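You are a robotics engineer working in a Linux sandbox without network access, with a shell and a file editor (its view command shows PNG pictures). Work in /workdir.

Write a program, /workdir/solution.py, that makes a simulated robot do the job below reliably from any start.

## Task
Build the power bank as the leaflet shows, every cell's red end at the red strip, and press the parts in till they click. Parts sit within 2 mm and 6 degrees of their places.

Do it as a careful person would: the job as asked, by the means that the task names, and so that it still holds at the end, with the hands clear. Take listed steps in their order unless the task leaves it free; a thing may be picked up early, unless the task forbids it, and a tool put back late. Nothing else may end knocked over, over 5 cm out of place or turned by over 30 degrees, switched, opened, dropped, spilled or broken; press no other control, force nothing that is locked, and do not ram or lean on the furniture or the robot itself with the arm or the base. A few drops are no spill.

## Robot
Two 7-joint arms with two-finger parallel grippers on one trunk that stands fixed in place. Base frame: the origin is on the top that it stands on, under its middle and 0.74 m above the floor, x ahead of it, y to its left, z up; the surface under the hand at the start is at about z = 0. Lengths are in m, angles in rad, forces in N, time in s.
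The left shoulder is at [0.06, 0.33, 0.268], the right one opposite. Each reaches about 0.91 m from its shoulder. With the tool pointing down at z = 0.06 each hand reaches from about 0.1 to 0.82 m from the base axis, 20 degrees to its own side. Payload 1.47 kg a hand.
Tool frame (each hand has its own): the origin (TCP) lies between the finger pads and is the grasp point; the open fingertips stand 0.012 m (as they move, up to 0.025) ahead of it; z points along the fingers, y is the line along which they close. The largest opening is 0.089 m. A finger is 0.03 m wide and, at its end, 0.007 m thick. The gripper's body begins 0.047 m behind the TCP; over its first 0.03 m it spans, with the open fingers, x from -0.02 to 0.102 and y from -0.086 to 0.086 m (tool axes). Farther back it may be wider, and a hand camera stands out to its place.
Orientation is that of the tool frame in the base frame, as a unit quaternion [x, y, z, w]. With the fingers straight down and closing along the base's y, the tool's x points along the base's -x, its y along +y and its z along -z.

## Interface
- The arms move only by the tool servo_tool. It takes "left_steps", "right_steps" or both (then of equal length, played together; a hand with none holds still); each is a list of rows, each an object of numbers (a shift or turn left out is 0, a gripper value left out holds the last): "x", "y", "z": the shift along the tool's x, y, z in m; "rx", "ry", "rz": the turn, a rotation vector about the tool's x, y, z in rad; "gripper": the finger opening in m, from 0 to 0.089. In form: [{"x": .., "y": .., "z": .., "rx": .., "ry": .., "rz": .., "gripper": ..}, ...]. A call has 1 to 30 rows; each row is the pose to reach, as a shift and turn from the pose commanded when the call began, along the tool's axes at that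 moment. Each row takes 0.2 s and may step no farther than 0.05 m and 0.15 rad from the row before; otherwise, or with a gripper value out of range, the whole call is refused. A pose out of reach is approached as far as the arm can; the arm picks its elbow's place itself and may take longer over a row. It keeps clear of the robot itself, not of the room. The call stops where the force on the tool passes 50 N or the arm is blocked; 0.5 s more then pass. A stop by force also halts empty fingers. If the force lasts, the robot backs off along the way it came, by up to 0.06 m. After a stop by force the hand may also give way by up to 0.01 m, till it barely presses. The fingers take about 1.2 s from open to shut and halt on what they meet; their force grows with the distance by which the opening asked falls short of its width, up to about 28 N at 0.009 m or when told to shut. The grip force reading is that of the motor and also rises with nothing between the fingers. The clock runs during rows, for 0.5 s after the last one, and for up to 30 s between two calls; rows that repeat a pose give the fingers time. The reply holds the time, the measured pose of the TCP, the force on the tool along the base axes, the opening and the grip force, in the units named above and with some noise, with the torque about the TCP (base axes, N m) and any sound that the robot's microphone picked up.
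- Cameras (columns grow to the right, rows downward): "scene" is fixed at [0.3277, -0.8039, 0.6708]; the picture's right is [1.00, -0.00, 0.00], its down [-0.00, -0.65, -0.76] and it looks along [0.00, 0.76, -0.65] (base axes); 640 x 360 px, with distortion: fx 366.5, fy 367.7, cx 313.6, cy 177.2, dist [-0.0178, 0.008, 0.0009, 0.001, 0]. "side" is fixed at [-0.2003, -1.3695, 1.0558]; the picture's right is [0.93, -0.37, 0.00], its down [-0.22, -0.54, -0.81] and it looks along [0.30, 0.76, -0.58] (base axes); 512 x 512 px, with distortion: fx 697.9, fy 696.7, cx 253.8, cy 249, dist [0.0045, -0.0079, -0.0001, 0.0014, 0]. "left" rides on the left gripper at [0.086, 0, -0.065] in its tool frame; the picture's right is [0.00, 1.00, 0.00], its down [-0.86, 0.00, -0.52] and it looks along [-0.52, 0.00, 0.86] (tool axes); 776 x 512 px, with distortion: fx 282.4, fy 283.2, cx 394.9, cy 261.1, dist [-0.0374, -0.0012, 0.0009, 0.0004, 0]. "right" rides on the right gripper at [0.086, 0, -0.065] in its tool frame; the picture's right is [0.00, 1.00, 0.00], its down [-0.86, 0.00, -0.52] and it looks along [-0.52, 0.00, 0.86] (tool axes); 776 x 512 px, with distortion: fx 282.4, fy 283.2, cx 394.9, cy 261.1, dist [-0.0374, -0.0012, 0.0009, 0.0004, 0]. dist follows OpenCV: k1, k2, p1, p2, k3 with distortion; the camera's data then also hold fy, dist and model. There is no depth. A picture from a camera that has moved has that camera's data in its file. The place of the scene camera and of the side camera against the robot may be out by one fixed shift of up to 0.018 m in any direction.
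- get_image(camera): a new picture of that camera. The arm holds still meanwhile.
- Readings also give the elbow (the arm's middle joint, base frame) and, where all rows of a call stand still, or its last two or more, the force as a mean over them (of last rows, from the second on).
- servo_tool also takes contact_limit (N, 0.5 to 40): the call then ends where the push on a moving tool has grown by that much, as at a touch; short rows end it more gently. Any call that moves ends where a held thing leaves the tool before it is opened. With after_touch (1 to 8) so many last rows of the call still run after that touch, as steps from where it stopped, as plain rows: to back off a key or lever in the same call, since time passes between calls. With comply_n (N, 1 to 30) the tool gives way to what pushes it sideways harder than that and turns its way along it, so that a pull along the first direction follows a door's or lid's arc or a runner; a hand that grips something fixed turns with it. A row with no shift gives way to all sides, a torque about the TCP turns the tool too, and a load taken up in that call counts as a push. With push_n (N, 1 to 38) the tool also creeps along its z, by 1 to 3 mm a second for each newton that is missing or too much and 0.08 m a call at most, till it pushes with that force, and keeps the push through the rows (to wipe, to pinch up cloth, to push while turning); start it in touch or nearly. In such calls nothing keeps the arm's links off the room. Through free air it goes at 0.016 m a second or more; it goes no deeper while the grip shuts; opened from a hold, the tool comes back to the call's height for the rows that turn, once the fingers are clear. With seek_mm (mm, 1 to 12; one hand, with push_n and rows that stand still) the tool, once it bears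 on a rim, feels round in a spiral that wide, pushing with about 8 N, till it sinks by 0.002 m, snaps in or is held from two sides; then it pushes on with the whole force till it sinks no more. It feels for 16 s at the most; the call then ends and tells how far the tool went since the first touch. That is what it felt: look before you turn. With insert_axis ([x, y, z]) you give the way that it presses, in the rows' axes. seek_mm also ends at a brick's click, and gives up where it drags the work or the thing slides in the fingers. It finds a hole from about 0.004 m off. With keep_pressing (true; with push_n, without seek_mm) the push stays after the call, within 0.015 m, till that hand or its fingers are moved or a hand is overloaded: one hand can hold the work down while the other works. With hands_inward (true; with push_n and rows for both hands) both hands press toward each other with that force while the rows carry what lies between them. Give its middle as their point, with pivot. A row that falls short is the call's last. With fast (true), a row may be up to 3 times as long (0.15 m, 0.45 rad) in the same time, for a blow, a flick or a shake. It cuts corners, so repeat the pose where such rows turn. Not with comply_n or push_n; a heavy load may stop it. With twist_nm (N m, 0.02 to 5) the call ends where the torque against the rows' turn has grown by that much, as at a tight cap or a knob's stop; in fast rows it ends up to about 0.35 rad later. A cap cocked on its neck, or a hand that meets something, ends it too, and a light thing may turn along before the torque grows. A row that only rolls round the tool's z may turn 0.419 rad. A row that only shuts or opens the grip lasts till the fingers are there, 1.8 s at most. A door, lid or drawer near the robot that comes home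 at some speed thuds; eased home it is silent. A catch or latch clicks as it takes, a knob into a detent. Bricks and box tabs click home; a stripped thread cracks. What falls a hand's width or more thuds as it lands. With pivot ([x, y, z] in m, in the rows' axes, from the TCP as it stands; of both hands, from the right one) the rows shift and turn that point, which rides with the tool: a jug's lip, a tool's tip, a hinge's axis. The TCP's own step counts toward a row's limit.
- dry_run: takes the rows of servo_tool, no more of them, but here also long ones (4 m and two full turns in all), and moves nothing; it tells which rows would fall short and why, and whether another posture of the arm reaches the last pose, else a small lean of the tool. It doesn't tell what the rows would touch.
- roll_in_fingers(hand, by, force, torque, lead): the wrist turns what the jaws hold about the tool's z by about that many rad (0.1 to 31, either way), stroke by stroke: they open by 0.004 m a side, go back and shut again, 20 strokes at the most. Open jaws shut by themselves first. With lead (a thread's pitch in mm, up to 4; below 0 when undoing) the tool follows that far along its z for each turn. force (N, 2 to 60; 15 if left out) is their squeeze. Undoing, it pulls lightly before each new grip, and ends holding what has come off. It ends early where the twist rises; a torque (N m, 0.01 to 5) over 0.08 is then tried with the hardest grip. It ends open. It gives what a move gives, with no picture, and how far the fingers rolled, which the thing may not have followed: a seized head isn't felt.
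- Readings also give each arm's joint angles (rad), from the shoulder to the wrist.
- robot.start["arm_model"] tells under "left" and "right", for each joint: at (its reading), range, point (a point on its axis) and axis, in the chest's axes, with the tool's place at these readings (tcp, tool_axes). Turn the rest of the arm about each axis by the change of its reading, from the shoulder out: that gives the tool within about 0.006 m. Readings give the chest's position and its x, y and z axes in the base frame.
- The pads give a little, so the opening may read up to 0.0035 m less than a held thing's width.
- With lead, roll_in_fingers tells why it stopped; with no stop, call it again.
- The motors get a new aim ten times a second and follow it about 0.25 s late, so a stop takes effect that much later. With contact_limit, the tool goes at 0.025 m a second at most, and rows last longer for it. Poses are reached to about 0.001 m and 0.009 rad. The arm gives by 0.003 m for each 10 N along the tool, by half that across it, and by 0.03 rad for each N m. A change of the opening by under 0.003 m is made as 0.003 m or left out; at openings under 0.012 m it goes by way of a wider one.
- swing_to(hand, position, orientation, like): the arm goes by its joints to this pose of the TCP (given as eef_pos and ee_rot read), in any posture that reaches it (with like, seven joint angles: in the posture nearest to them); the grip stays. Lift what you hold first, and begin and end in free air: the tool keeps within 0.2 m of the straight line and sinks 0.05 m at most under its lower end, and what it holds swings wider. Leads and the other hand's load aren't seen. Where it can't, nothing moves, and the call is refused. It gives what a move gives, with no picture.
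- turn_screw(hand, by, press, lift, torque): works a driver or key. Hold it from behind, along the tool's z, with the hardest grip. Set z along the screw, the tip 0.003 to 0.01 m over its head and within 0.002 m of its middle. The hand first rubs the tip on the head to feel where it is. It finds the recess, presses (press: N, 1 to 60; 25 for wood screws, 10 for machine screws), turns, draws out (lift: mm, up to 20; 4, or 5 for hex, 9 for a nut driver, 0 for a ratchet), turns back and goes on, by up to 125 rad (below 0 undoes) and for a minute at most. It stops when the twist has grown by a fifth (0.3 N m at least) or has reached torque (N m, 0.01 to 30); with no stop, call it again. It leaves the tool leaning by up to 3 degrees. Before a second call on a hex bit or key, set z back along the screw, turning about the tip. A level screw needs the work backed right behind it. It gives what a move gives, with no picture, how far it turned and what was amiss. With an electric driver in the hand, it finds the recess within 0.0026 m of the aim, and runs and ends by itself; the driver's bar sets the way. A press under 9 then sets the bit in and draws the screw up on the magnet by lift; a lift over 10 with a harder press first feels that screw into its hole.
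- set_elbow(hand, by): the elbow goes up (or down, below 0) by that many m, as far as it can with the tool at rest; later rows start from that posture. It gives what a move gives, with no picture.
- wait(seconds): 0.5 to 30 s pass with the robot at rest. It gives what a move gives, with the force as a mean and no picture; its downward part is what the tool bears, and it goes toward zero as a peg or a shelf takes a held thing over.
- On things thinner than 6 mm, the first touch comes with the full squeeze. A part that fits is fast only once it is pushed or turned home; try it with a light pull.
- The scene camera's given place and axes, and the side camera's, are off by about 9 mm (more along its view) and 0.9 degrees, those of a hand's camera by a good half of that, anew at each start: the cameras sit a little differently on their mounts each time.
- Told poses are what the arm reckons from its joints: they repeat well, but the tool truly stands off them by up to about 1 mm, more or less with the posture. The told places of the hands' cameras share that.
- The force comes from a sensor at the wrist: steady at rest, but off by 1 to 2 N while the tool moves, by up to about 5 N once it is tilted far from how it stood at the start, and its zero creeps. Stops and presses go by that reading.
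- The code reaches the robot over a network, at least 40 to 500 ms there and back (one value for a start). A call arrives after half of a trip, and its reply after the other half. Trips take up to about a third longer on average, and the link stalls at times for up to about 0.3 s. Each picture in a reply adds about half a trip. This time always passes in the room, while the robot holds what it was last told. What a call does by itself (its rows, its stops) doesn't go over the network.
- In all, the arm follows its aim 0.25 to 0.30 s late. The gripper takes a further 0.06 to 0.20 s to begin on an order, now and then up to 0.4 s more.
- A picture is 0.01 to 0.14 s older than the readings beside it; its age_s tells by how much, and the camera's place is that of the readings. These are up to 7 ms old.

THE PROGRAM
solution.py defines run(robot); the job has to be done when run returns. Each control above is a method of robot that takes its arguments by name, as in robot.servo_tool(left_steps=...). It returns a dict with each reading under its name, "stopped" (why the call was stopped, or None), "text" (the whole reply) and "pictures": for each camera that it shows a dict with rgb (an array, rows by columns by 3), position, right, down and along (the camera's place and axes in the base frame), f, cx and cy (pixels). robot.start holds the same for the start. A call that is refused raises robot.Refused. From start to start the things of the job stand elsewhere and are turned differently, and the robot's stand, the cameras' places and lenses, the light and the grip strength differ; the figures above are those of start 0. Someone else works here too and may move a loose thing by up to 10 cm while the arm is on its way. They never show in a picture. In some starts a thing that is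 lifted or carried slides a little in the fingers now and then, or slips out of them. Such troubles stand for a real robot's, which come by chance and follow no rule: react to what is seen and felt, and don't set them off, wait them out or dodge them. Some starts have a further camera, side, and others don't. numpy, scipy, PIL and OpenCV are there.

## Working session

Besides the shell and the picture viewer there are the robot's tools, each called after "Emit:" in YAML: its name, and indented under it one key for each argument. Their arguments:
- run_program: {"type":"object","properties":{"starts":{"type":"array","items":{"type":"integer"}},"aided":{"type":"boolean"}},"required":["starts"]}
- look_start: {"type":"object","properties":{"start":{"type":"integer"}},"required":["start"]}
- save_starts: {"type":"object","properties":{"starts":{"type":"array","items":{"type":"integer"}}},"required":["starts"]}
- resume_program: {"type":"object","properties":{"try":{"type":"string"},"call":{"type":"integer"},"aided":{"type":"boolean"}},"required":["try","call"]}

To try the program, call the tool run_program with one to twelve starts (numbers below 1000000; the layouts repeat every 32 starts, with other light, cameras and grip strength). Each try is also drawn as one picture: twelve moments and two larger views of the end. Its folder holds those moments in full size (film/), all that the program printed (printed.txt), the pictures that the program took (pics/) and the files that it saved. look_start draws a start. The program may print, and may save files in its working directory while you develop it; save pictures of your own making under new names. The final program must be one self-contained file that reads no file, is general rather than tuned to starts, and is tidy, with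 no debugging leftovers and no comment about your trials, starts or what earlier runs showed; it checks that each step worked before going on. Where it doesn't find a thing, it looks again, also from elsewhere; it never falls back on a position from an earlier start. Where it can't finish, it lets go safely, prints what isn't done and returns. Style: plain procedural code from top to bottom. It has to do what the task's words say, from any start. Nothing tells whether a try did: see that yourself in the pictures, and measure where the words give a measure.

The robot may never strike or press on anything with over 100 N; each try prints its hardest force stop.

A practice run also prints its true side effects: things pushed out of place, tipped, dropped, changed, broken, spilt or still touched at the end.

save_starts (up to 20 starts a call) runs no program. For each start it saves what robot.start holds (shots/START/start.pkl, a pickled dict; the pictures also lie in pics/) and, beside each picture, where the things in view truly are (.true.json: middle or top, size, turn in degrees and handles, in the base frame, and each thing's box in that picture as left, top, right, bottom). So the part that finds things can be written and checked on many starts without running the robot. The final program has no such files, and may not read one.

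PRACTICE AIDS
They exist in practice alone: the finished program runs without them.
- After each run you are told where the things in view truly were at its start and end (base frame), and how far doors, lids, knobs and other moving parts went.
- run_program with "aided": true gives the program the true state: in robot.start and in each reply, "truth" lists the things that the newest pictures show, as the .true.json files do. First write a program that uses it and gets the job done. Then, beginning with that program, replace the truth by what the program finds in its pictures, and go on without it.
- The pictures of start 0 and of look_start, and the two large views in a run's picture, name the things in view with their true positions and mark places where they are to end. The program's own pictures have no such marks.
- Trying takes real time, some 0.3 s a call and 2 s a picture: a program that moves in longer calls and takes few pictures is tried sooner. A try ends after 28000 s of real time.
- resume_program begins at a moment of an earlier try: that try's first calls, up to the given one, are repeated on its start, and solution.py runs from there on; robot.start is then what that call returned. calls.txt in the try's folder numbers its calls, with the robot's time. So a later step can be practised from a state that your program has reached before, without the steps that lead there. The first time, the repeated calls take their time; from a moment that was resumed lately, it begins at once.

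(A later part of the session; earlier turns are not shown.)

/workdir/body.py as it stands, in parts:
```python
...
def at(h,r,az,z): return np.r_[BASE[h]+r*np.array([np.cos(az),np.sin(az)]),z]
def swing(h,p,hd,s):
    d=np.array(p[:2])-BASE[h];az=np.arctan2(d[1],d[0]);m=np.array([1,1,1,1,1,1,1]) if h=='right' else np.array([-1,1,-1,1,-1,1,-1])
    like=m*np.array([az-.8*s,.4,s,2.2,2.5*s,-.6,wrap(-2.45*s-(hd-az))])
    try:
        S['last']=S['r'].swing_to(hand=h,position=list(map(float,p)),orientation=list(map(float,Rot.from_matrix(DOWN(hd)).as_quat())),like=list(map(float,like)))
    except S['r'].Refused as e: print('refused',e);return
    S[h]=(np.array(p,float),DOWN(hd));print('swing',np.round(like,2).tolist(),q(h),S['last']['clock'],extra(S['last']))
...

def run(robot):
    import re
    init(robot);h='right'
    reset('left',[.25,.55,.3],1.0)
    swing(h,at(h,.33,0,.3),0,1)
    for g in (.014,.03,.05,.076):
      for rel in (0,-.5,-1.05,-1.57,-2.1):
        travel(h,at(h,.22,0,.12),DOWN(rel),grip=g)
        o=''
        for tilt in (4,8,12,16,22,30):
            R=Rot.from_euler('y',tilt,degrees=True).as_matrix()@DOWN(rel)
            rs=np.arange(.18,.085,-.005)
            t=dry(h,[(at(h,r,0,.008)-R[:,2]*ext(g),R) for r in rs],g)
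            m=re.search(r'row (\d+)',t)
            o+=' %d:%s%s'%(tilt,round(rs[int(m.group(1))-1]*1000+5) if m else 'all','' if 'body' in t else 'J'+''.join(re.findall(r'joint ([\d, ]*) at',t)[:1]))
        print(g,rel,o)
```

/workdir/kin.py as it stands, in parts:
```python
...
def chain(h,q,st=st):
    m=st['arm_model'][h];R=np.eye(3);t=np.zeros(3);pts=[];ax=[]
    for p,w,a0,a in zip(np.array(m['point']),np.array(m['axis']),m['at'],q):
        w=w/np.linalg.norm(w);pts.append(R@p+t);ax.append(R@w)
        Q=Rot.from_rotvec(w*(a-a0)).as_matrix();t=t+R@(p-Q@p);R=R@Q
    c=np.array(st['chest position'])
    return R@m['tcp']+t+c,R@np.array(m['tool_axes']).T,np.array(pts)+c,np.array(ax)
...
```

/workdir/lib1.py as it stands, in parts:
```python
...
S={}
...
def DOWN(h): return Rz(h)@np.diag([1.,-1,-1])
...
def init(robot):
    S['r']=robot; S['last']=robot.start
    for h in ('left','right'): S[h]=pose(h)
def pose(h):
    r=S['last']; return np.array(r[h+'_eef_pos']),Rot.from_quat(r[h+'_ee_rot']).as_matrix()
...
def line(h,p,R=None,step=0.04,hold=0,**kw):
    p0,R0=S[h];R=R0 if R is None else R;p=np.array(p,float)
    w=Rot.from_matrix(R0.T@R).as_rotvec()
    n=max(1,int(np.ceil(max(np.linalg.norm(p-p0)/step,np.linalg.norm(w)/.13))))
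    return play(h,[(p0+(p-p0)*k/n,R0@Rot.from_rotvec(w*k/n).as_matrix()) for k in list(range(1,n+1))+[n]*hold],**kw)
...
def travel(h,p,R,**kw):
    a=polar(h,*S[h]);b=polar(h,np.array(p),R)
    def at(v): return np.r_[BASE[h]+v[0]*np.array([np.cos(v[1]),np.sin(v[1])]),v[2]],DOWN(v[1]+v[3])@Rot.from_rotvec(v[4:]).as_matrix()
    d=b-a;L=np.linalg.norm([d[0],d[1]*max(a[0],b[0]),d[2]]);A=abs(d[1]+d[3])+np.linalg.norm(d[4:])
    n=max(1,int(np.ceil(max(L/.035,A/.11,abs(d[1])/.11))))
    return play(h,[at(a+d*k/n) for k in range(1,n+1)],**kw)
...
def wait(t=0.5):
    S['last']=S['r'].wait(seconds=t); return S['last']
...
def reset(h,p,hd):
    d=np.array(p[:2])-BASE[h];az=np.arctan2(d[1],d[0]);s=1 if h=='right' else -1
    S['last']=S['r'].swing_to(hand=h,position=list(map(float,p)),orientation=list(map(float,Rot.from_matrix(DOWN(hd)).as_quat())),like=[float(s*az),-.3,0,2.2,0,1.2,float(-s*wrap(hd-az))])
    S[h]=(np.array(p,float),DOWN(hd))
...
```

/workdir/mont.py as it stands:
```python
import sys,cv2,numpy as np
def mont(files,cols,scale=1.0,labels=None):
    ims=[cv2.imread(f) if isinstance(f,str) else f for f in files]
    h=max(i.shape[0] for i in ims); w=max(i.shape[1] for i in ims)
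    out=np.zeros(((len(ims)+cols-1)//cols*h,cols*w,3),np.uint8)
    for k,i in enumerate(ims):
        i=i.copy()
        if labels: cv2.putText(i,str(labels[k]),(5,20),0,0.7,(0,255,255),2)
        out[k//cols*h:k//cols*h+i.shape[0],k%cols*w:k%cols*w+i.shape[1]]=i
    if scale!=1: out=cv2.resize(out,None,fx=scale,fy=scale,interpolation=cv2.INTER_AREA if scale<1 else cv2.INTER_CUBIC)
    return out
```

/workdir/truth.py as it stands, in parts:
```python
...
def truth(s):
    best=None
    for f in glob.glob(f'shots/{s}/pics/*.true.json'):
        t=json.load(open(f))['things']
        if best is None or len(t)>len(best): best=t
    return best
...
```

```bash
cd /workdir && python - <<'E'
s=open('body.py').read()
s=s[:s.index('def run')]+'''
def run(robot):
    init(robot);h='right'
    reset('left',[.25,.55,.3],1.0)
    for fam in (0,1):
        if fam: travel(h,at(h,.33,0,.3),DOWN(0));swing(h,at(h,.33,0,.3),0,1)
        else: reset(h,at(h,.33,0,.3),0)
        p=at(h,.38,.3,.16);R=DOWN(-.7)
        travel(h,p,R);S[h]=(p.copy(),R)
        def go(d,n=1,hold=0,**kw):
            p0=S[h][0].copy();line(h,p0+d,step=np.linalg.norm(d)/n+1e-6,hold=hold,**kw);S[h]=(p0+d,R);return (pose(h)[0]-p0-d)*1000
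        def show(n,L): print(fam,n,' '.join('%.1f,%.1f,%.1f'%tuple(e) for e in L),' sd',np.round(np.std(L,0),2).tolist())
        show('wait',[(wait() and pose(h)[0]-S[h][0])*1000 for i in range(4)])
        show('still',[go(np.zeros(3),hold=2) for i in range(4)])
        show('1mm',[go(np.array([0,0,-.001])) for i in range(8)])
        show('3mm',[go(np.array([0,0,-.003]),hold=1) for i in range(8)])
        show('6mm/6',[go(np.array([0,0,-.006]),n=6) for i in range(6)])
        show('6mm cl',[go(np.array([0,0,-.006]),n=3,contact_limit=5) for i in range(5)])
        show('x .4',[go(np.array([.0004,0,0]),hold=1) for i in range(8)])
'''
open('body.py','w').write(s)
E
cat lib1.py body.py > solution.py
```

```text
(no output)
```

Emit:
run_program:
  starts: [7]

```text
start 7: the program ran to its end; ended at 115 s after 92 calls; force stops 0; side effects: none; picture: runs/015_start7/film.png
truly, at the start (base frame, m): red contact strip middle [0.476, 0.271, 0.013], turned -90.0 degrees; white contact strip middle [0.436, 0.271, 0.013], turned -90.0 degrees; orange port plate middle [0.281, -0.428, 0.014], turned -98.0 degrees; white torch lens middle [0.288, -0.323, 0.014], turned -98.0 degrees; purple key panel middle [0.281, -0.374, 0.014], turned -98.0 degrees; green round cell middle [0.212, 0.328, 0.009], turned 63.0 degrees; green round cell middle [0.222, 0.299, 0.011], turned -98.0 degrees; green round cell middle [0.334, 0.295, 0.016], turned -109.0 degrees; green round cell middle [0.397, 0.253, 0.013], turned -172.0 degrees; green round cell middle [0.318, 0.253, 0.014], turned 90.0 degrees; green round cell middle [0.292, 0.173, 0.015], turned -116.0 degrees; green round cell middle [0.203, 0.197, 0.009], turned 123.0 degrees; green round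 cell middle [0.228, 0.065, 0.009], turned -59.0 degrees; blue socket board middle [0.303, -0.219, 0.02], turned -98.0 degrees; charge display middle [0.295, -0.273, 0.014], turned -98.0 degrees; yellow cell bar middle [0.352, -0.327, 0.016], turned -98.0 degrees
truly, at the end (base frame, m): red contact strip middle [0.476, 0.271, 0.013], turned -90.0 degrees; white contact strip middle [0.436, 0.271, 0.013], turned -90.0 degrees; orange port plate middle [0.281, -0.428, 0.014], turned -98.0 degrees; white torch lens middle [0.288, -0.323, 0.014], turned -98.0 degrees; purple key panel middle [0.281, -0.374, 0.014], turned -98.0 degrees; green round cell middle [0.212, 0.328, 0.009], turned 63.0 degrees; green round cell middle [0.222, 0.299, 0.011], turned -98.0 degrees; green round cell middle [0.334, 0.295, 0.016], turned -109.0 degrees; green round cell middle [0.397, 0.253, 0.013], turned -172.0 degrees; green round cell middle [0.318, 0.253, 0.014], turned 90.0 degrees; green round cell middle [0.292, 0.173, 0.015], turned -116.0 degrees; green round cell middle [0.203, 0.197, 0.009], turned 123.0 degrees; green round cell middle [0.228, 0.065, 0.009], turned -59.0 degrees; blue socket board middle [0.303, -0.219, 0.02], turned -98.0 degrees; charge display middle [0.295, -0.273, 0.014], turned -98.0 degrees; yellow cell bar middle [0.352, -0.327, 0.016], turned -98.0 degrees
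0 wait -0.3,-0.3,0.4 -0.3,-0.3,0.4 -0.3,-0.3,0.4 -0.3,-0.3,0.4  sd [0.0, 0.0, 0.0]
0 still -0.3,-0.3,0.4 -0.3,-0.3,0.4 -0.3,-0.3,0.4 -0.3,-0.3,0.4  sd [0.0, 0.0, 0.0]
0 1mm -0.2,0.1,0.1 -0.1,-0.1,-0.0 -0.1,0.1,-0.0 -0.0,0.1,-0.2 -0.1,-0.1,-0.1 -0.2,-0.2,-0.2 -0.0,-0.1,-0.3 -0.1,0.1,-0.4  sd [0.07, 0.12, 0.16]
0 3mm -0.2,-0.1,0.1 0.1,0.0,0.3 -0.3,0.1,-0.0 0.2,0.0,-0.1 0.1,0.0,-0.1 0.2,0.3,-0.4 -0.2,0.5,0.4 -0.3,0.3,-0.2  sd [0.21, 0.19, 0.24]
0 6mm/6 -0.0,0.4,0.1 -0.3,0.5,0.0 0.1,0.4,0.2 0.4,0.3,0.1 -0.4,0.4,0.3 0.2,0.5,0.6  sd [0.28, 0.07, 0.2]
0 6mm cl -0.1,0.5,-0.3 -0.1,0.4,-0.4 0.2,-0.3,-0.7 -0.4,-0.1,-0.1 -0.3,0.0,0.3  sd [0.21, 0.3, 0.33]
0 x .4 -0.6,0.1,0.5 0.1,-0.2,0.4 -0.3,-0.1,0.5 0.5,-0.2,0.4 0.1,-0.1,0.4 -0.3,-0.1,0.4 0.3,-0.3,0.3 -0.1,-0.2,0.4  sd [0.34, 0.11, 0.06]
refused it found no way there; nothing moved
1 wait 0.2,0.2,0.3 0.3,0.2,0.3 0.3,0.2,0.3 0.3,0.3,0.3  sd [0.04, 0.04, 0.0]
1 still 0.3,0.2,0.3 0.3,0.2,0.3 0.3,0.2,0.3 0.3,0.3,0.3  sd [0.0, 0.04, 0.0]
1 1mm 0.2,0.1,0.1 0.2,0.2,-0.0 -0.1,0.0,-0.2 -0.0,-0.1,-0.3 0.2,0.4,-0.4 0.1,0.0,-0.2 0.2,0.4,-0.6 0.1,0.4,0.4  sd [0.11, 0.19, 0.29]
1 3mm 0.2,0.1,-0.0 0.6,0.1,-0.2 0.5,0.1,-0.2 -0.5,0.4,-0.4 0.3,0.4,-0.7 0.3,0.5,0.5 0.3,0.2,0.0 -0.0,0.4,-0.3  sd [0.32, 0.16, 0.33]
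1 6mm/6 0.6,0.4,0.3 -0.3,0.2,-0.1 0.1,0.3,0.3 0.5,0.4,-0.6 0.3,0.6,-0.3 0.6,-0.4,-0.1  sd [0.32, 0.31, 0.32]
1 6mm cl 0.1,-0.3,-0.3 0.1,-0.1,0.2 -0.6,0.1,-0.7 -0.3,0.2,-0.6 0.3,0.0,-0.3  sd [0.32, 0.17, 0.31]
1 x .4 0.1,0.1,-0.1 0.4,0.2,-0.2 -0.0,0.3,-0.1 0.6,-0.1,-0.3 0.1,0.0,-0.3 -0.3,0.0,-0.3 0.5,0.0,0.0 -0.0,0.0,0.0  sd [0.28, 0.12, 0.12]
```

```bash
cd /workdir && cat > kin2.py <<'E'
from kin import *
h='right'
def ik(p,R,q0,q5):
    f=lambda x:np.r_[(chain(h,np.insert(x,4,q5))[0]-p)*5,Rot.from_matrix(chain(h,np.insert(x,4,q5))[1]@R.T).as_rotvec()]
    s=least_squares(f,np.delete(q0,4));return np.insert(s.x,4,q5),s.cost
def show(a,b):
    P=np.array([chain(h,a+(b-a)*t)[0]-[.06,-.33,0] for t in np.linspace(0,1,7)]);print('  path',P.round(2).tolist())
show(np.array([0,-0.51,0,2.31,0,1.34,0]),np.array([-1.41,0.34,1.72,1.84,2.8,-1.36,-2.75]))
for r,z in ((.33,.3),(.36,.24),(.4,.3)):
  for lean in (0,-.5):
    R=Rot.from_euler('y',lean).as_matrix()@DOWN(0)
    a,c=ik([.06+r,-.33,z],R,np.array([0,-.5,0,2.3,0,1.3,0]),0)
    b,c2=ik([.06+r,-.33,z],R,np.array([-1.4,.34,1.7,1.8,2.6,-1.3,-2.6]),2.6)
    print(r,z,lean,a,b,round(c+c2,6));show(a,b)
E
python kin2.py
```

```text
  path [[0.33, -0.0, 0.3], [0.46, 0.09, 0.34], [0.56, 0.1, 0.38], [0.61, 0.02, 0.39], [0.57, -0.06, 0.34], [0.46, -0.07, 0.28], [0.33, 0.0, 0.3]]
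0.33 0.3 0 [ 0.   -0.51 -0.    2.31  0.    1.34  0.  ] [-1.31  0.56  1.82  1.87  2.6  -1.45 -2.52] 0.0
  path [[0.33, 0.0, 0.3], [0.46, 0.1, 0.32], [0.56, 0.12, 0.35], [0.61, 0.07, 0.35], [0.58, -0.01, 0.31], [0.47, -0.03, 0.26], [0.33, 0.0, 0.3]]
0.33 0.3 -0.5 [ 0.   -0.94 -0.    2.74  0.    0.84  0.  ] [-2.27  0.55  2.64  2.27  2.6  -0.94 -2.54] 0.0
  path [[0.33, -0.0, 0.3], [0.41, 0.02, 0.29], [0.47, 0.01, 0.24], [0.5, -0.01, 0.19], [0.48, -0.03, 0.18], [0.42, -0.03, 0.21], [0.33, 0.0, 0.3]]
0.36 0.24 0 [ 0.   -0.38 -0.    2.38  0.    1.14  0.  ] [-1.14  0.52  1.53  1.89  2.6  -1.28 -2.58] 0.0
  path [[0.36, 0.0, 0.24], [0.48, 0.07, 0.26], [0.57, 0.08, 0.3], [0.61, 0.03, 0.3], [0.58, -0.04, 0.26], [0.48, -0.05, 0.22], [0.36, -0.0, 0.24]]
0.36 0.24 -0.5 [ 0.   -0.75 -0.    2.83  0.    0.57  0.  ] [-2.27  0.41  2.54  2.33  2.6  -0.72 -2.55] 0.0
  path [[0.36, 0.0, 0.24], [0.42, -0.01, 0.23], [0.46, -0.03, 0.2], [0.47, -0.05, 0.16], [0.45, -0.06, 0.15], [0.41, -0.04, 0.17], [0.36, 0.0, 0.24]]
0.4 0.3 0 [ 0.   -0.27 -0.    2.11  0.    1.3   0.  ] [-0.89  0.55  1.37  1.55  2.6  -1.48 -2.65] 0.0
  path [[0.4, 0.0, 0.3], [0.53, 0.1, 0.35], [0.63, 0.11, 0.41], [0.67, 0.05, 0.43], [0.64, -0.03, 0.37], [0.53, -0.05, 0.3], [0.4, 0.0, 0.3]]
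0.4 0.3 -0.5 [ 0.   -0.64 -0.    2.59  0.    0.69  0.  ] [-1.95  0.37  2.27  2.05  2.6  -0.89 -2.61] 0.0
  path [[0.4, 0.0, 0.3], [0.47, 0.03, 0.31], [0.53, 0.02, 0.31], [0.56, -0.01, 0.29], [0.54, -0.05, 0.26], [0.48, -0.05, 0.26], [0.4, -0.0, 0.3]]
```

```bash
cd /workdir && ls && cat lib1.py && cat kin.py && cat vis.py
```

```text
ba.py
ba2.py
ba3.py
ba7.pkl
body.py
e7.pkl
geo.py
geo2.py
geo3.py
kin.py
kin0.py
kin2.py
lib0.py
lib1.py
mont.py
pics
runs
shots
solution.py
start0
truth.py
v
vis.py
import numpy as np, cv2, pickle, time
from scipy.spatial.transform import Rotation as Rot
np.set_printoptions(precision=1,suppress=True,linewidth=200)
S={}
BASE={'left':np.array([.06,.33]),'right':np.array([.06,-.33])}
def wrap(a): return (a+np.pi)%(2*np.pi)-np.pi
def Rz(a): return Rot.from_euler('z',a).as_matrix()
def DOWN(h): return Rz(h)@np.diag([1.,-1,-1])
def ext(o): return np.interp(o,[0,.008,.02,.03,.04,.06,.089],[.0245,.0253,.0253,.0251,.0242,.0212,.0122])
def init(robot):
    S['r']=robot; S['last']=robot.start
    for h in ('left','right'): S[h]=pose(h)
def pose(h):
    r=S['last']; return np.array(r[h+'_eef_pos']),Rot.from_quat(r[h+'_ee_rot']).as_matrix()
def extra(r): return ' | '.join(l for l in r['text'].split('\n') if l.strip() and not any(l.startswith(k) for k in ('left_','right_','chest','clock','truth','left joints','right joints','stopped in row')))[:400]
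def play(h,poses,grip=None,tag='',**kw):
    while poses:
        p0,R0=S[h];rows=[]
        for p,R in poses[:30]:
            r=dict(zip(('x','y','z','rx','ry','rz'),map(float,np.r_[R0.T@(p-p0),Rot.from_matrix(R0.T@R).as_rotvec()])))
            if grip is not None: r['gripper']=grip
            rows.append(r)
        poses=poses[30:]
        r=S['last']=S['r'].servo_tool(**{h+'_steps':rows},**kw)
        pm,Rm=pose(h); w=Rot.from_matrix(Rm@R.T).as_rotvec()
        bad=r['stopped'] or np.linalg.norm(pm-p)>0.003 or np.linalg.norm(w)>0.02
        if 'contact_limit' in kw or 'push_n' in kw:
            a=R[:,2];S[h]=(p+a*(a@(pm-p)),R)
        elif bad: S[h]=(pm,Rm)
        else: S[h]=(p+.25*(pm-p),R)
        if tag or bad or extra(r): print(tag,h[0],'at',pm*1000,'err',(pm-p)*1000,w*1000,'F',np.array(r[h+'_wrist_force']),'op',r[h+'_opening'],r[h+'_gripper_force'],'STOP' if r['stopped'] else '',extra(r))
        if r['stopped']: break
    return r
def line(h,p,R=None,step=0.04,hold=0,**kw):
    p0,R0=S[h];R=R0 if R is None else R;p=np.array(p,float)
    w=Rot.from_matrix(R0.T@R).as_rotvec()
    n=max(1,int(np.ceil(max(np.linalg.norm(p-p0)/step,np.linalg.norm(w)/.13))))
    return play(h,[(p0+(p-p0)*k/n,R0@Rot.from_rotvec(w*k/n).as_matrix()) for k in list(range(1,n+1))+[n]*hold],**kw)
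def polar(h,p,R):
    d=p[:2]-BASE[h];az=np.arctan2(d[1],d[0]);hd=np.arctan2(R[1,0],R[0,0])
    return np.r_[np.hypot(*d),az,p[2],wrap(hd-az),Rot.from_matrix(DOWN(hd).T@R).as_rotvec()]
def travel(h,p,R,**kw):
    a=polar(h,*S[h]);b=polar(h,np.array(p),R)
    def at(v): return np.r_[BASE[h]+v[0]*np.array([np.cos(v[1]),np.sin(v[1])]),v[2]],DOWN(v[1]+v[3])@Rot.from_rotvec(v[4:]).as_matrix()
    d=b-a;L=np.linalg.norm([d[0],d[1]*max(a[0],b[0]),d[2]]);A=abs(d[1]+d[3])+np.linalg.norm(d[4:])
    n=max(1,int(np.ceil(max(L/.035,A/.11,abs(d[1])/.11))))
    return play(h,[at(a+d*k/n) for k in range(1,n+1)],**kw)
def up(h,z,**kw): return line(h,np.r_[S[h][0][:2],z],**kw)
def grip(h,o,tag='grip'): return play(h,[S[h]],grip=o,tag=tag)
def wait(t=0.5):
    S['last']=S['r'].wait(seconds=t); return S['last']
def snap(h): return S['r'].get_image(camera=h)['pictures'][h]
def reset(h,p,hd):
    d=np.array(p[:2])-BASE[h];az=np.arctan2(d[1],d[0]);s=1 if h=='right' else -1
    S['last']=S['r'].swing_to(hand=h,position=list(map(float,p)),orientation=list(map(float,Rot.from_matrix(DOWN(hd)).as_quat())),like=[float(s*az),-.3,0,2.2,0,1.2,float(-s*wrap(hd-az))])
    S[h]=(np.array(p,float),DOWN(hd))
def truth(h,names):
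    r=S['r'].get_image(camera=h)
    for t in r.get('truth',[]):
        if any(n in t['name'] for n in names): print('   T',t['name'],t['centre'],t['yaw'],t['tilt'],t['foot_top_z'])
import numpy as np,pickle
from scipy.spatial.transform import Rotation as Rot
from scipy.optimize import least_squares
np.set_printoptions(precision=2,suppress=True,linewidth=200)
st=pickle.load(open('shots/7/start.pkl','rb'))
def chain(h,q,st=st):
    m=st['arm_model'][h];R=np.eye(3);t=np.zeros(3);pts=[];ax=[]
    for p,w,a0,a in zip(np.array(m['point']),np.array(m['axis']),m['at'],q):
        w=w/np.linalg.norm(w);pts.append(R@p+t);ax.append(R@w)
        Q=Rot.from_rotvec(w*(a-a0)).as_matrix();t=t+R@(p-Q@p);R=R@Q
    c=np.array(st['chest position'])
    return R@m['tcp']+t+c,R@np.array(m['tool_axes']).T,np.array(pts)+c,np.array(ax)
def DOWN(h): return Rot.from_euler('z',h).as_matrix()@np.diag([1.,-1,-1])
if __name__=='__main__':
    h='right';rg=np.array(st['arm_model'][h]['range'])
    for r in (.12,.14,.16,.2,.3,.45):
      print('r',r);q=np.array([0,.3,0,2.8,0,.3,0.])
      for q5 in np.arange(0,3.1,.5):
        def f(x):
            p,R,_,_=chain(h,np.insert(x,4,q5));return np.r_[(p-[.06+r,-.33,.035])*5,Rot.from_matrix(R@DOWN(0).T).as_rotvec()]
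        S=[]
        for k in range(14):
            s=least_squares(f,np.random.uniform(np.delete(rg[:,0],4),np.delete(rg[:,1],4))*[.5,1,1,1,1,1],max_nfev=40)
            if s.cost<1e-9:
                x=(np.insert(s.x,4,q5)+np.pi)%(2*np.pi)-np.pi; x[3]=(x[3]+1)%(2*np.pi)-1
                if abs(x[2])<1.7 and x[3]>0.5 and all(np.abs(x-y).max()>.02 for y in S): S.append(x)
        for x in S: print('  ',x,'margin %.2f'%np.minimum(x-rg[:,0],rg[:,1]-x)[:6].min(),'elbow',chain(h,x)[2][3]-[.06,-.33,0])
import numpy as np, cv2, pickle
from mont import mont
def load(f):
    r=pickle.load(open(f,'rb'))
    if 'pictures' in r: return list(r['pictures'].values())[0]
    return r
def bgr(p): return np.ascontiguousarray(p['rgb'][:,:,::-1])
def proj(p,X):
    X=np.asarray(X,float)-p['position']
    z=X@p['along']; x=X@p['right']/z; y=X@p['down']/z
    k1,k2,p1,p2,k3=p['dist']; r2=x*x+y*y; g=1+k1*r2+k2*r2*r2+k3*r2**3
    xd=x*g+2*p1*x*y+p2*(r2+2*x*x); yd=y*g+p1*(r2+2*y*y)+2*p2*x*y
    return np.stack([p['f']*xd+p['cx'],p['fy']*yd+p['cy']],-1)
def ortho(p,c,yaw,w,h,z,res):
    a=(np.arange(int(w/res))+.5)*res-w/2; b=h/2-(np.arange(int(h/res))+.5)*res
    A,B=np.meshgrid(a,b); cs,sn=np.cos(yaw),np.sin(yaw)
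    X=np.stack([c[0]+cs*A-sn*B,c[1]+sn*A+cs*B,A*0+z],-1)
    u=proj(p,X).astype(np.float32)
    return cv2.remap(bgr(p),u[...,0],u[...,1],cv2.INTER_CUBIC)
def ray(p,uv):
    uv=np.asarray(uv,float).reshape(-1,1,2)
    K=np.array([[p['f'],0,p['cx']],[0,p['fy'],p['cy']],[0,0,1]])
    n=cv2.undistortPointsIter(uv,K,np.array(p['dist'],float),None,None,(3,50,1e-9)).reshape(-1,2)
    d=n[:,:1]*p['right']+n[:,1:]*p['down']+p['along']
    return d/np.linalg.norm(d,axis=1,keepdims=True)
def tri(obs):
    A=np.zeros((3,3));b=np.zeros(3)
    for p,uv in obs:
        d=ray(p,uv)[0];M=np.eye(3)-np.outer(d,d);A+=M;b+=M@p['position']
    return np.linalg.solve(A,b)
def onz(p,uv,z):
    d=ray(p,uv); return p['position']+d*((z-p['position'][2])/d[:,2:])
```

```bash
cd /workdir && cat ba.py ba2.py truth.py mont.py kin2.py | head -400
```

```text
from vis import *
from scipy.optimize import least_squares
from scipy.spatial.transform import Rotation as Rot
np.set_printoptions(precision=2,suppress=True,linewidth=200)
res=0.0003;W,H=0.30,0.16;c0=[0.325,-0.027]
def tmpl(kind):
    n=45;s=8;t=np.zeros((n*s,n*s),np.float32);a=(np.arange(n*s)+.5)/s*res-n*res/2
    A,B=np.meshgrid(a,a)
    if kind=='p': t=((abs(A)<.0041)&(abs(B)<.0011))|((abs(B)<.0041)&(abs(A)<.0011))
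    if kind=='m': t=((abs(A)<.0041)&(abs(B)<.0011))
    if kind=='s': t=A*A+B*B<.0035**2
    t=cv2.resize(t.astype(np.float32),(n,n),interpolation=cv2.INTER_AREA)
    t=cv2.GaussianBlur(t,(0,0),1.0)
    return t[4:-4,4:-4] if kind!='m' else t[12:-12,4:-4]
pts=[('p',-0.0945+0.0215*i,0.022) for i in range(8)]+[('m',-0.0945+0.0215*i,-0.022) for i in range(8)]+[('s',a,b) for a in(-.06,.06) for b in (-.051,.051)]
def detect(p):
    o=ortho(p,c0,-np.pi/2,W,H,0.010,res).astype(np.float32)+8
    L=np.log(o)
    ch={'p':L[...,2]-L[...,1],'m':L.mean(2),'s':L[...,0]}
    M={}
    for k in ch:
        t=tmpl(k);m=cv2.matchTemplate(ch[k],t,cv2.TM_CCOEFF_NORMED)
        M[k]=cv2.copyMakeBorder(np.nan_to_num(m),t.shape[0]//2,t.shape[0]//2,t.shape[1]//2,t.shape[1]//2,0)
    D={k:cv2.dilate(np.maximum(M[k],0)**3,np.ones((7,7))) for k in M}
    px=lambda a,b:(int((a+W/2)/res),int((H/2-b)/res))
    sc=0
    for k,a,b in pts:
        u,v=px(a,b); sc=sc+D[k][v-45:v+46,u-32:u+33+0]
    dv,du=np.unravel_index(sc.argmax(),sc.shape);dv-=45;du-=32
    out={}
    for i,(k,a,b) in enumerate(pts):
        u,v=px(a,b);u+=du;v+=dv;w=M[k][v-8:v+9,u-8:u+9];j,l=np.unravel_index(w.argmax(),w.shape);u+=l-8;v+=j-8;m=M[k]
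        if m[v,u]<0.9: continue
        f=lambda a,b,c:0.5*(a-c)/(a-2*b+c)
        uu=u+f(*m[v,u-1:u+2]);vv=v+f(*m[v-1:v+2,u])
        A=(uu+.5)*res-W/2;B=H/2-(vv+.5)*res
        out[i]=proj(p,[c0[0]+B,c0[1]-A,0.010])
    return out
def corrected(p,e):
    C=np.array([p['right'],p['down'],p['along']]);q=dict(p)
    q['position']=p['position']+C.T@e[:3];C=(C.T@Rot.from_rotvec(e[3:6]).as_matrix()).T
    q['right'],q['down'],q['along']=C
    return q
if __name__=='__main__':
    fs=['runs/006_start7/y%d.pkl'%i for i in range(7)]+['runs/005_start7/t%d.pkl'%i for i in range(12)]+['runs/004_start7/%s.pkl'%i for i in ['a0','a1','a2','a3','a5','a6','l1']]
    P=[load(f) for f in fs];O=[detect(p) for p in P];print([len(o) for o in O])
    def model(g):
        return np.array([(g[0]+g[1]*i,g[2],g[3]) for i in range(8)]+[(g[0]+g[1]*i,-g[2],g[3]) for i in range(8)]+[(g[4]+a*g[5],b*g[6],g[7]) for a in(-1,1) for b in (-1,1)])
    def world(x,X):
        return X@Rot.from_euler('z',x[2]).as_matrix().T+[x[0],x[1],0]
    def r(x,per=False):
        X=world(x[6:9],model(np.r_[x[9:13],0,x[13:16]]));out=[]
        for n,(p,o) in enumerate(zip(P,O)):
            if not o: continue
            d=x[16+6*n:22+6*n]
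            out.append(np.r_[(proj(corrected(p,x[:6]+d),X[list(o)])-np.array(list(o.values()))).ravel()/0.15,d[:3]/(0.0002 if n<7 else .0004),d[3:]/0.001])
        return out if per else np.concatenate(out)
    x=np.r_[np.zeros(6),0.325,-0.027,-np.pi/2,-0.0945,0.0215,0.022,0.010,0.06,0.051,0.008,np.zeros(6*len(P))]
    s=least_squares(r,x,loss='soft_l1',x_scale=1e-3);x=s.x
    print(x[:16]*1000);print(np.sqrt(np.diag(np.linalg.pinv(s.jac.T@s.jac)))[:16]*1000)
    for n,o in enumerate(r(x,True)): print(fs[n][-7:],np.sqrt(np.mean(o[:-6]**2))*0.15,x[16+6*n:22+6*n]*1000)
    pickle.dump((fs,x),open('ba7.pkl','wb'))
from ba import *
import glob,json,re
def loadpic(f):
    p=json.load(open(f[:-4]+'.json'));p={k:(np.array(v) if isinstance(v,list) else v) for k,v in p.items()};p['rgb']=cv2.imread(f)[:,:,::-1].copy();return p
if __name__=='__main__':
  F=sorted(glob.glob('runs/007_start7/pics/*_right.png'))[1:]
  D=[np.array(re.findall(r'\[([^\]]*)\]',l)[0].split(),float)/1000 for l in open('runs/007_start7/printed.txt') if 'cam-tcp' in l]
  fs,x7=pickle.load(open('ba7.pkl','rb'))
  P0=[loadpic(f) for f in F];O=[detect(corrected(p,x7[:6])) for p in P0];print([len(o) for o in O])
  X0=np.array([(-.0929+.0214*i,.022,.015) for i in range(8)]+[(-.0929+.0214*i,-.022,.015) for i in range(8)]+[(a*.06,b*.051,.013) for a in(-1,1) for b in (-1,1)])
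  for use in (0,1):
    P=[dict(p,position=p['position']-use*d) for p,d in zip(P0,D)]
    def r(x,per=False):
        X=X0@Rot.from_euler('z',x[8]).as_matrix().T+[x[6],x[7],0];out=[]
        for n,(p,o) in enumerate(zip(P,O)):
            d=x[9+6*n:15+6*n]
            out.append(np.r_[(proj(corrected(p,x[:6]+d),X[list(o)])-np.array(list(o.values()))).ravel()/0.15,d[:3]/.0004,d[3:]/0.001])
        return out if per else np.concatenate(out)
    s=least_squares(r,np.r_[x7[:9],np.zeros(6*len(P))],loss='soft_l1',x_scale=1e-3);x=s.x;print(x[:9]*1000,s.cost)
    for n,o in enumerate(r(x,True)): print(np.sqrt(np.mean(o[:-6]**2))*0.15,x[9+6*n:15+6*n]*1000)
import json,glob,numpy as np
def truth(s):
    best=None
    for f in glob.glob(f'shots/{s}/pics/*.true.json'):
        t=json.load(open(f))['things']
        if best is None or len(t)>len(best): best=t
    return best
if __name__=='__main__':
  for s in range(32):
    T=truth(s); d={t['name']:t for t in T}
    b=d['yellow cell bar']; y=np.radians(b['yaw']); R=np.array([[np.cos(y),np.sin(y)],[-np.sin(y),np.cos(y)]])
    o=f"{s:2d} bar{b['centre'][:2]} {b['yaw']:.0f} "
    for n in ['blue socket board','charge display','white torch lens','purple key panel','orange port plate']:
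        t=d[n]; o+=str(np.round(R@(np.array(t['centre'][:2])-b['centre'][:2])*1000).astype(int))+f"{t['yaw']-b['yaw']:.0f} "
    r=d['red contact strip'];w=d['white contact strip']
    o+=f" red{r['centre'][:2]} {r['yaw']:.0f} {np.linalg.norm(np.array(r['centre'])-w['centre'])*1000:.0f} {w['yaw']-r['yaw']:.0f}"
    print(o)
import sys,cv2,numpy as np
def mont(files,cols,scale=1.0,labels=None):
    ims=[cv2.imread(f) if isinstance(f,str) else f for f in files]
    h=max(i.shape[0] for i in ims); w=max(i.shape[1] for i in ims)
    out=np.zeros(((len(ims)+cols-1)//cols*h,cols*w,3),np.uint8)
    for k,i in enumerate(ims):
        i=i.copy()
        if labels: cv2.putText(i,str(labels[k]),(5,20),0,0.7,(0,255,255),2)
        out[k//cols*h:k//cols*h+i.shape[0],k%cols*w:k%cols*w+i.shape[1]]=i
    if scale!=1: out=cv2.resize(out,None,fx=scale,fy=scale,interpolation=cv2.INTER_AREA if scale<1 else cv2.INTER_CUBIC)
    return out
from kin import *
h='right'
def ik(p,R,q0,q5):
    f=lambda x:np.r_[(chain(h,np.insert(x,4,q5))[0]-p)*5,Rot.from_matrix(chain(h,np.insert(x,4,q5))[1]@R.T).as_rotvec()]
    s=least_squares(f,np.delete(q0,4));return np.insert(s.x,4,q5),s.cost
def show(a,b):
    P=np.array([chain(h,a+(b-a)*t)[0]-[.06,-.33,0] for t in np.linspace(0,1,7)]);print('  path',P.round(2).tolist())
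show(np.array([0,-0.51,0,2.31,0,1.34,0]),np.array([-1.41,0.34,1.72,1.84,2.8,-1.36,-2.75]))
for r,z in ((.33,.3),(.36,.24),(.4,.3)):
  for lean in (0,-.5):
    R=Rot.from_euler('y',lean).as_matrix()@DOWN(0)
    a,c=ik([.06+r,-.33,z],R,np.array([0,-.5,0,2.3,0,1.3,0]),0)
    b,c2=ik([.06+r,-.33,z],R,np.array([-1.4,.34,1.7,1.8,2.6,-1.3,-2.6]),2.6)
    print(r,z,lean,a,b,round(c+c2,6));show(a,b)
```

View /workdir/start0/pics/000_scene.png

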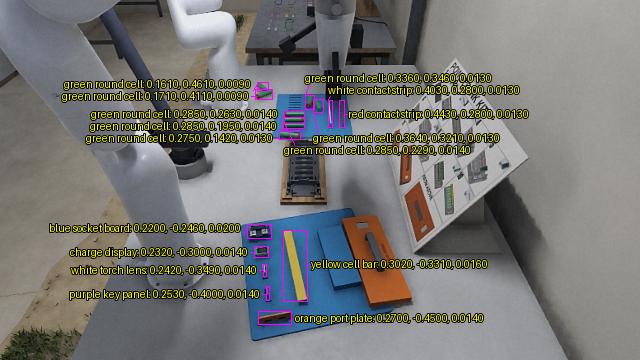

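```bash
cd /workdir && cat > lay.py <<'E'
from truth import truth
from mont import mont
import numpy as np,cv2
ims=[]
col={'green':(0,200,0),'red':(0,0,255),'white':(255,255,255),'yellow':(0,255,255),'blue':(255,100,0),'charge':(200,200,100),'purple':(255,0,200),'orange':(0,140,255)}
allim=np.zeros((700,1500,3),np.uint8)
for s in range(32):
    im=np.zeros((210,450,3),np.uint8)
    for I,k in ((im,300),(allim,1000)):
        P=lambda x,y:(int((0.75-y)*k),int((0.62-x)*k))
        for b in (.33,-.33):
            cv2.circle(I,P(.06,b),int(.06*k),(90,90,90),-1);cv2.circle(I,P(.06,b),int(.17*k),(60,60,60),1);cv2.circle(I,P(.06,b),int(.225*k),(60,60,60),1)
        for t in truth(s):
            c=t['centre'];sz=t['size'];a=np.radians(t['yaw']);R=np.array([[np.cos(a),-np.sin(a)],[np.sin(a),np.cos(a)]])
            pts=[P(*(R@[i*sz[0]/2,j*sz[1]/2]+c[:2])) for i,j in((1,1),(1,-1),(-1,-1),(-1,1))]
            cv2.polylines(I,[np.array(pts)],1,col.get(t['name'].split()[0],(150,150,150)),1)
    ims.append(im)
cv2.imwrite('v/lay.png',mont(ims,4,1,list(range(32))));cv2.imwrite('v/layall.png',allim)
print(truth(0)[0]); print(set(t['name'] for s in range(32) for t in truth(s)))
E
python3 lay.py; cat body.py; ls runs; ls shots/0 shots/0/pics
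```

```text
{'name': 'red contact strip', 'centre': [0.443, 0.28, 0.013], 'size': [0.17, 0.004, 0.017], 'yaw': -90.0, 'tilt': 0, 'foot_top_z': [0.004, 0.021], 'box': [236, 168, 259, 200]}
{'red contact strip', 'yellow cell bar', 'white torch lens', 'green round cell', 'purple key panel', 'charge display', 'blue socket board', 'white contact strip', 'orange port plate'}
def q(h): return np.round(S['last'][h+'_joint angles'],2).tolist()
def at(h,r,az,z): return np.r_[BASE[h]+r*np.array([np.cos(az),np.sin(az)]),z]
def swing(h,p,hd,s):
    d=np.array(p[:2])-BASE[h];az=np.arctan2(d[1],d[0]);m=np.array([1,1,1,1,1,1,1]) if h=='right' else np.array([-1,1,-1,1,-1,1,-1])
    like=m*np.array([az-.8*s,.4,s,2.2,2.5*s,-.6,wrap(-2.45*s-(hd-az))])
    try:
        S['last']=S['r'].swing_to(hand=h,position=list(map(float,p)),orientation=list(map(float,Rot.from_matrix(DOWN(hd)).as_quat())),like=list(map(float,like)))
    except S['r'].Refused as e: print('refused',e);return
    S[h]=(np.array(p,float),DOWN(hd));print('swing',np.round(like,2).tolist(),q(h),S['last']['clock'],extra(S['last']))
def dry(h,poses,g):
    p0,R0=S[h]
    rows=[dict(zip(('x','y','z','rx','ry','rz','gripper'),map(float,np.r_[R0.T@(p-p0),Rot.from_matrix(R0.T@R).as_rotvec(),g]))) for p,R in poses]
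    return S['r'].dry_run(**{h+'_steps':rows})['text']


def run(robot):
    init(robot);h='right'
    reset('left',[.25,.55,.3],1.0)
    for fam in (0,1):
        if fam: travel(h,at(h,.33,0,.3),DOWN(0));swing(h,at(h,.33,0,.3),0,1)
        else: reset(h,at(h,.33,0,.3),0)
        p=at(h,.38,.3,.16);R=DOWN(-.7)
        travel(h,p,R);S[h]=(p.copy(),R)
        def go(d,n=1,hold=0,**kw):
            p0=S[h][0].copy();line(h,p0+d,step=np.linalg.norm(d)/n+1e-6,hold=hold,**kw);S[h]=(p0+d,R);return (pose(h)[0]-p0-d)*1000
        def show(n,L): print(fam,n,' '.join('%.1f,%.1f,%.1f'%tuple(e) for e in L),' sd',np.round(np.std(L,0),2).tolist())
        show('wait',[(wait() and pose(h)[0]-S[h][0])*1000 for i in range(4)])
        show('still',[go(np.zeros(3),hold=2) for i in range(4)])
        show('1mm',[go(np.array([0,0,-.001])) for i in range(8)])
        show('3mm',[go(np.array([0,0,-.003]),hold=1) for i in range(8)])
        show('6mm/6',[go(np.array([0,0,-.006]),n=6) for i in range(6)])
        show('6mm cl',[go(np.array([0,0,-.006]),n=3,contact_limit=5) for i in range(5)])
        show('x .4',[go(np.array([.0004,0,0]),hold=1) for i in range(8)])
003_start7
004_start7
005_start7
006_start7
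007_start7
008_start8
009_start7
010_start7
011_start7
012_start7
013_start7
014_start7
015_start7
shots/0:
pics
start.pkl

shots/0/pics:
000_left.json
000_left.png
000_left.true.json
000_right.json
000_right.png
000_right.true.json
000_scene.json
000_scene.png
000_scene.true.json
000_side.json
000_side.png
000_side.true.json
```

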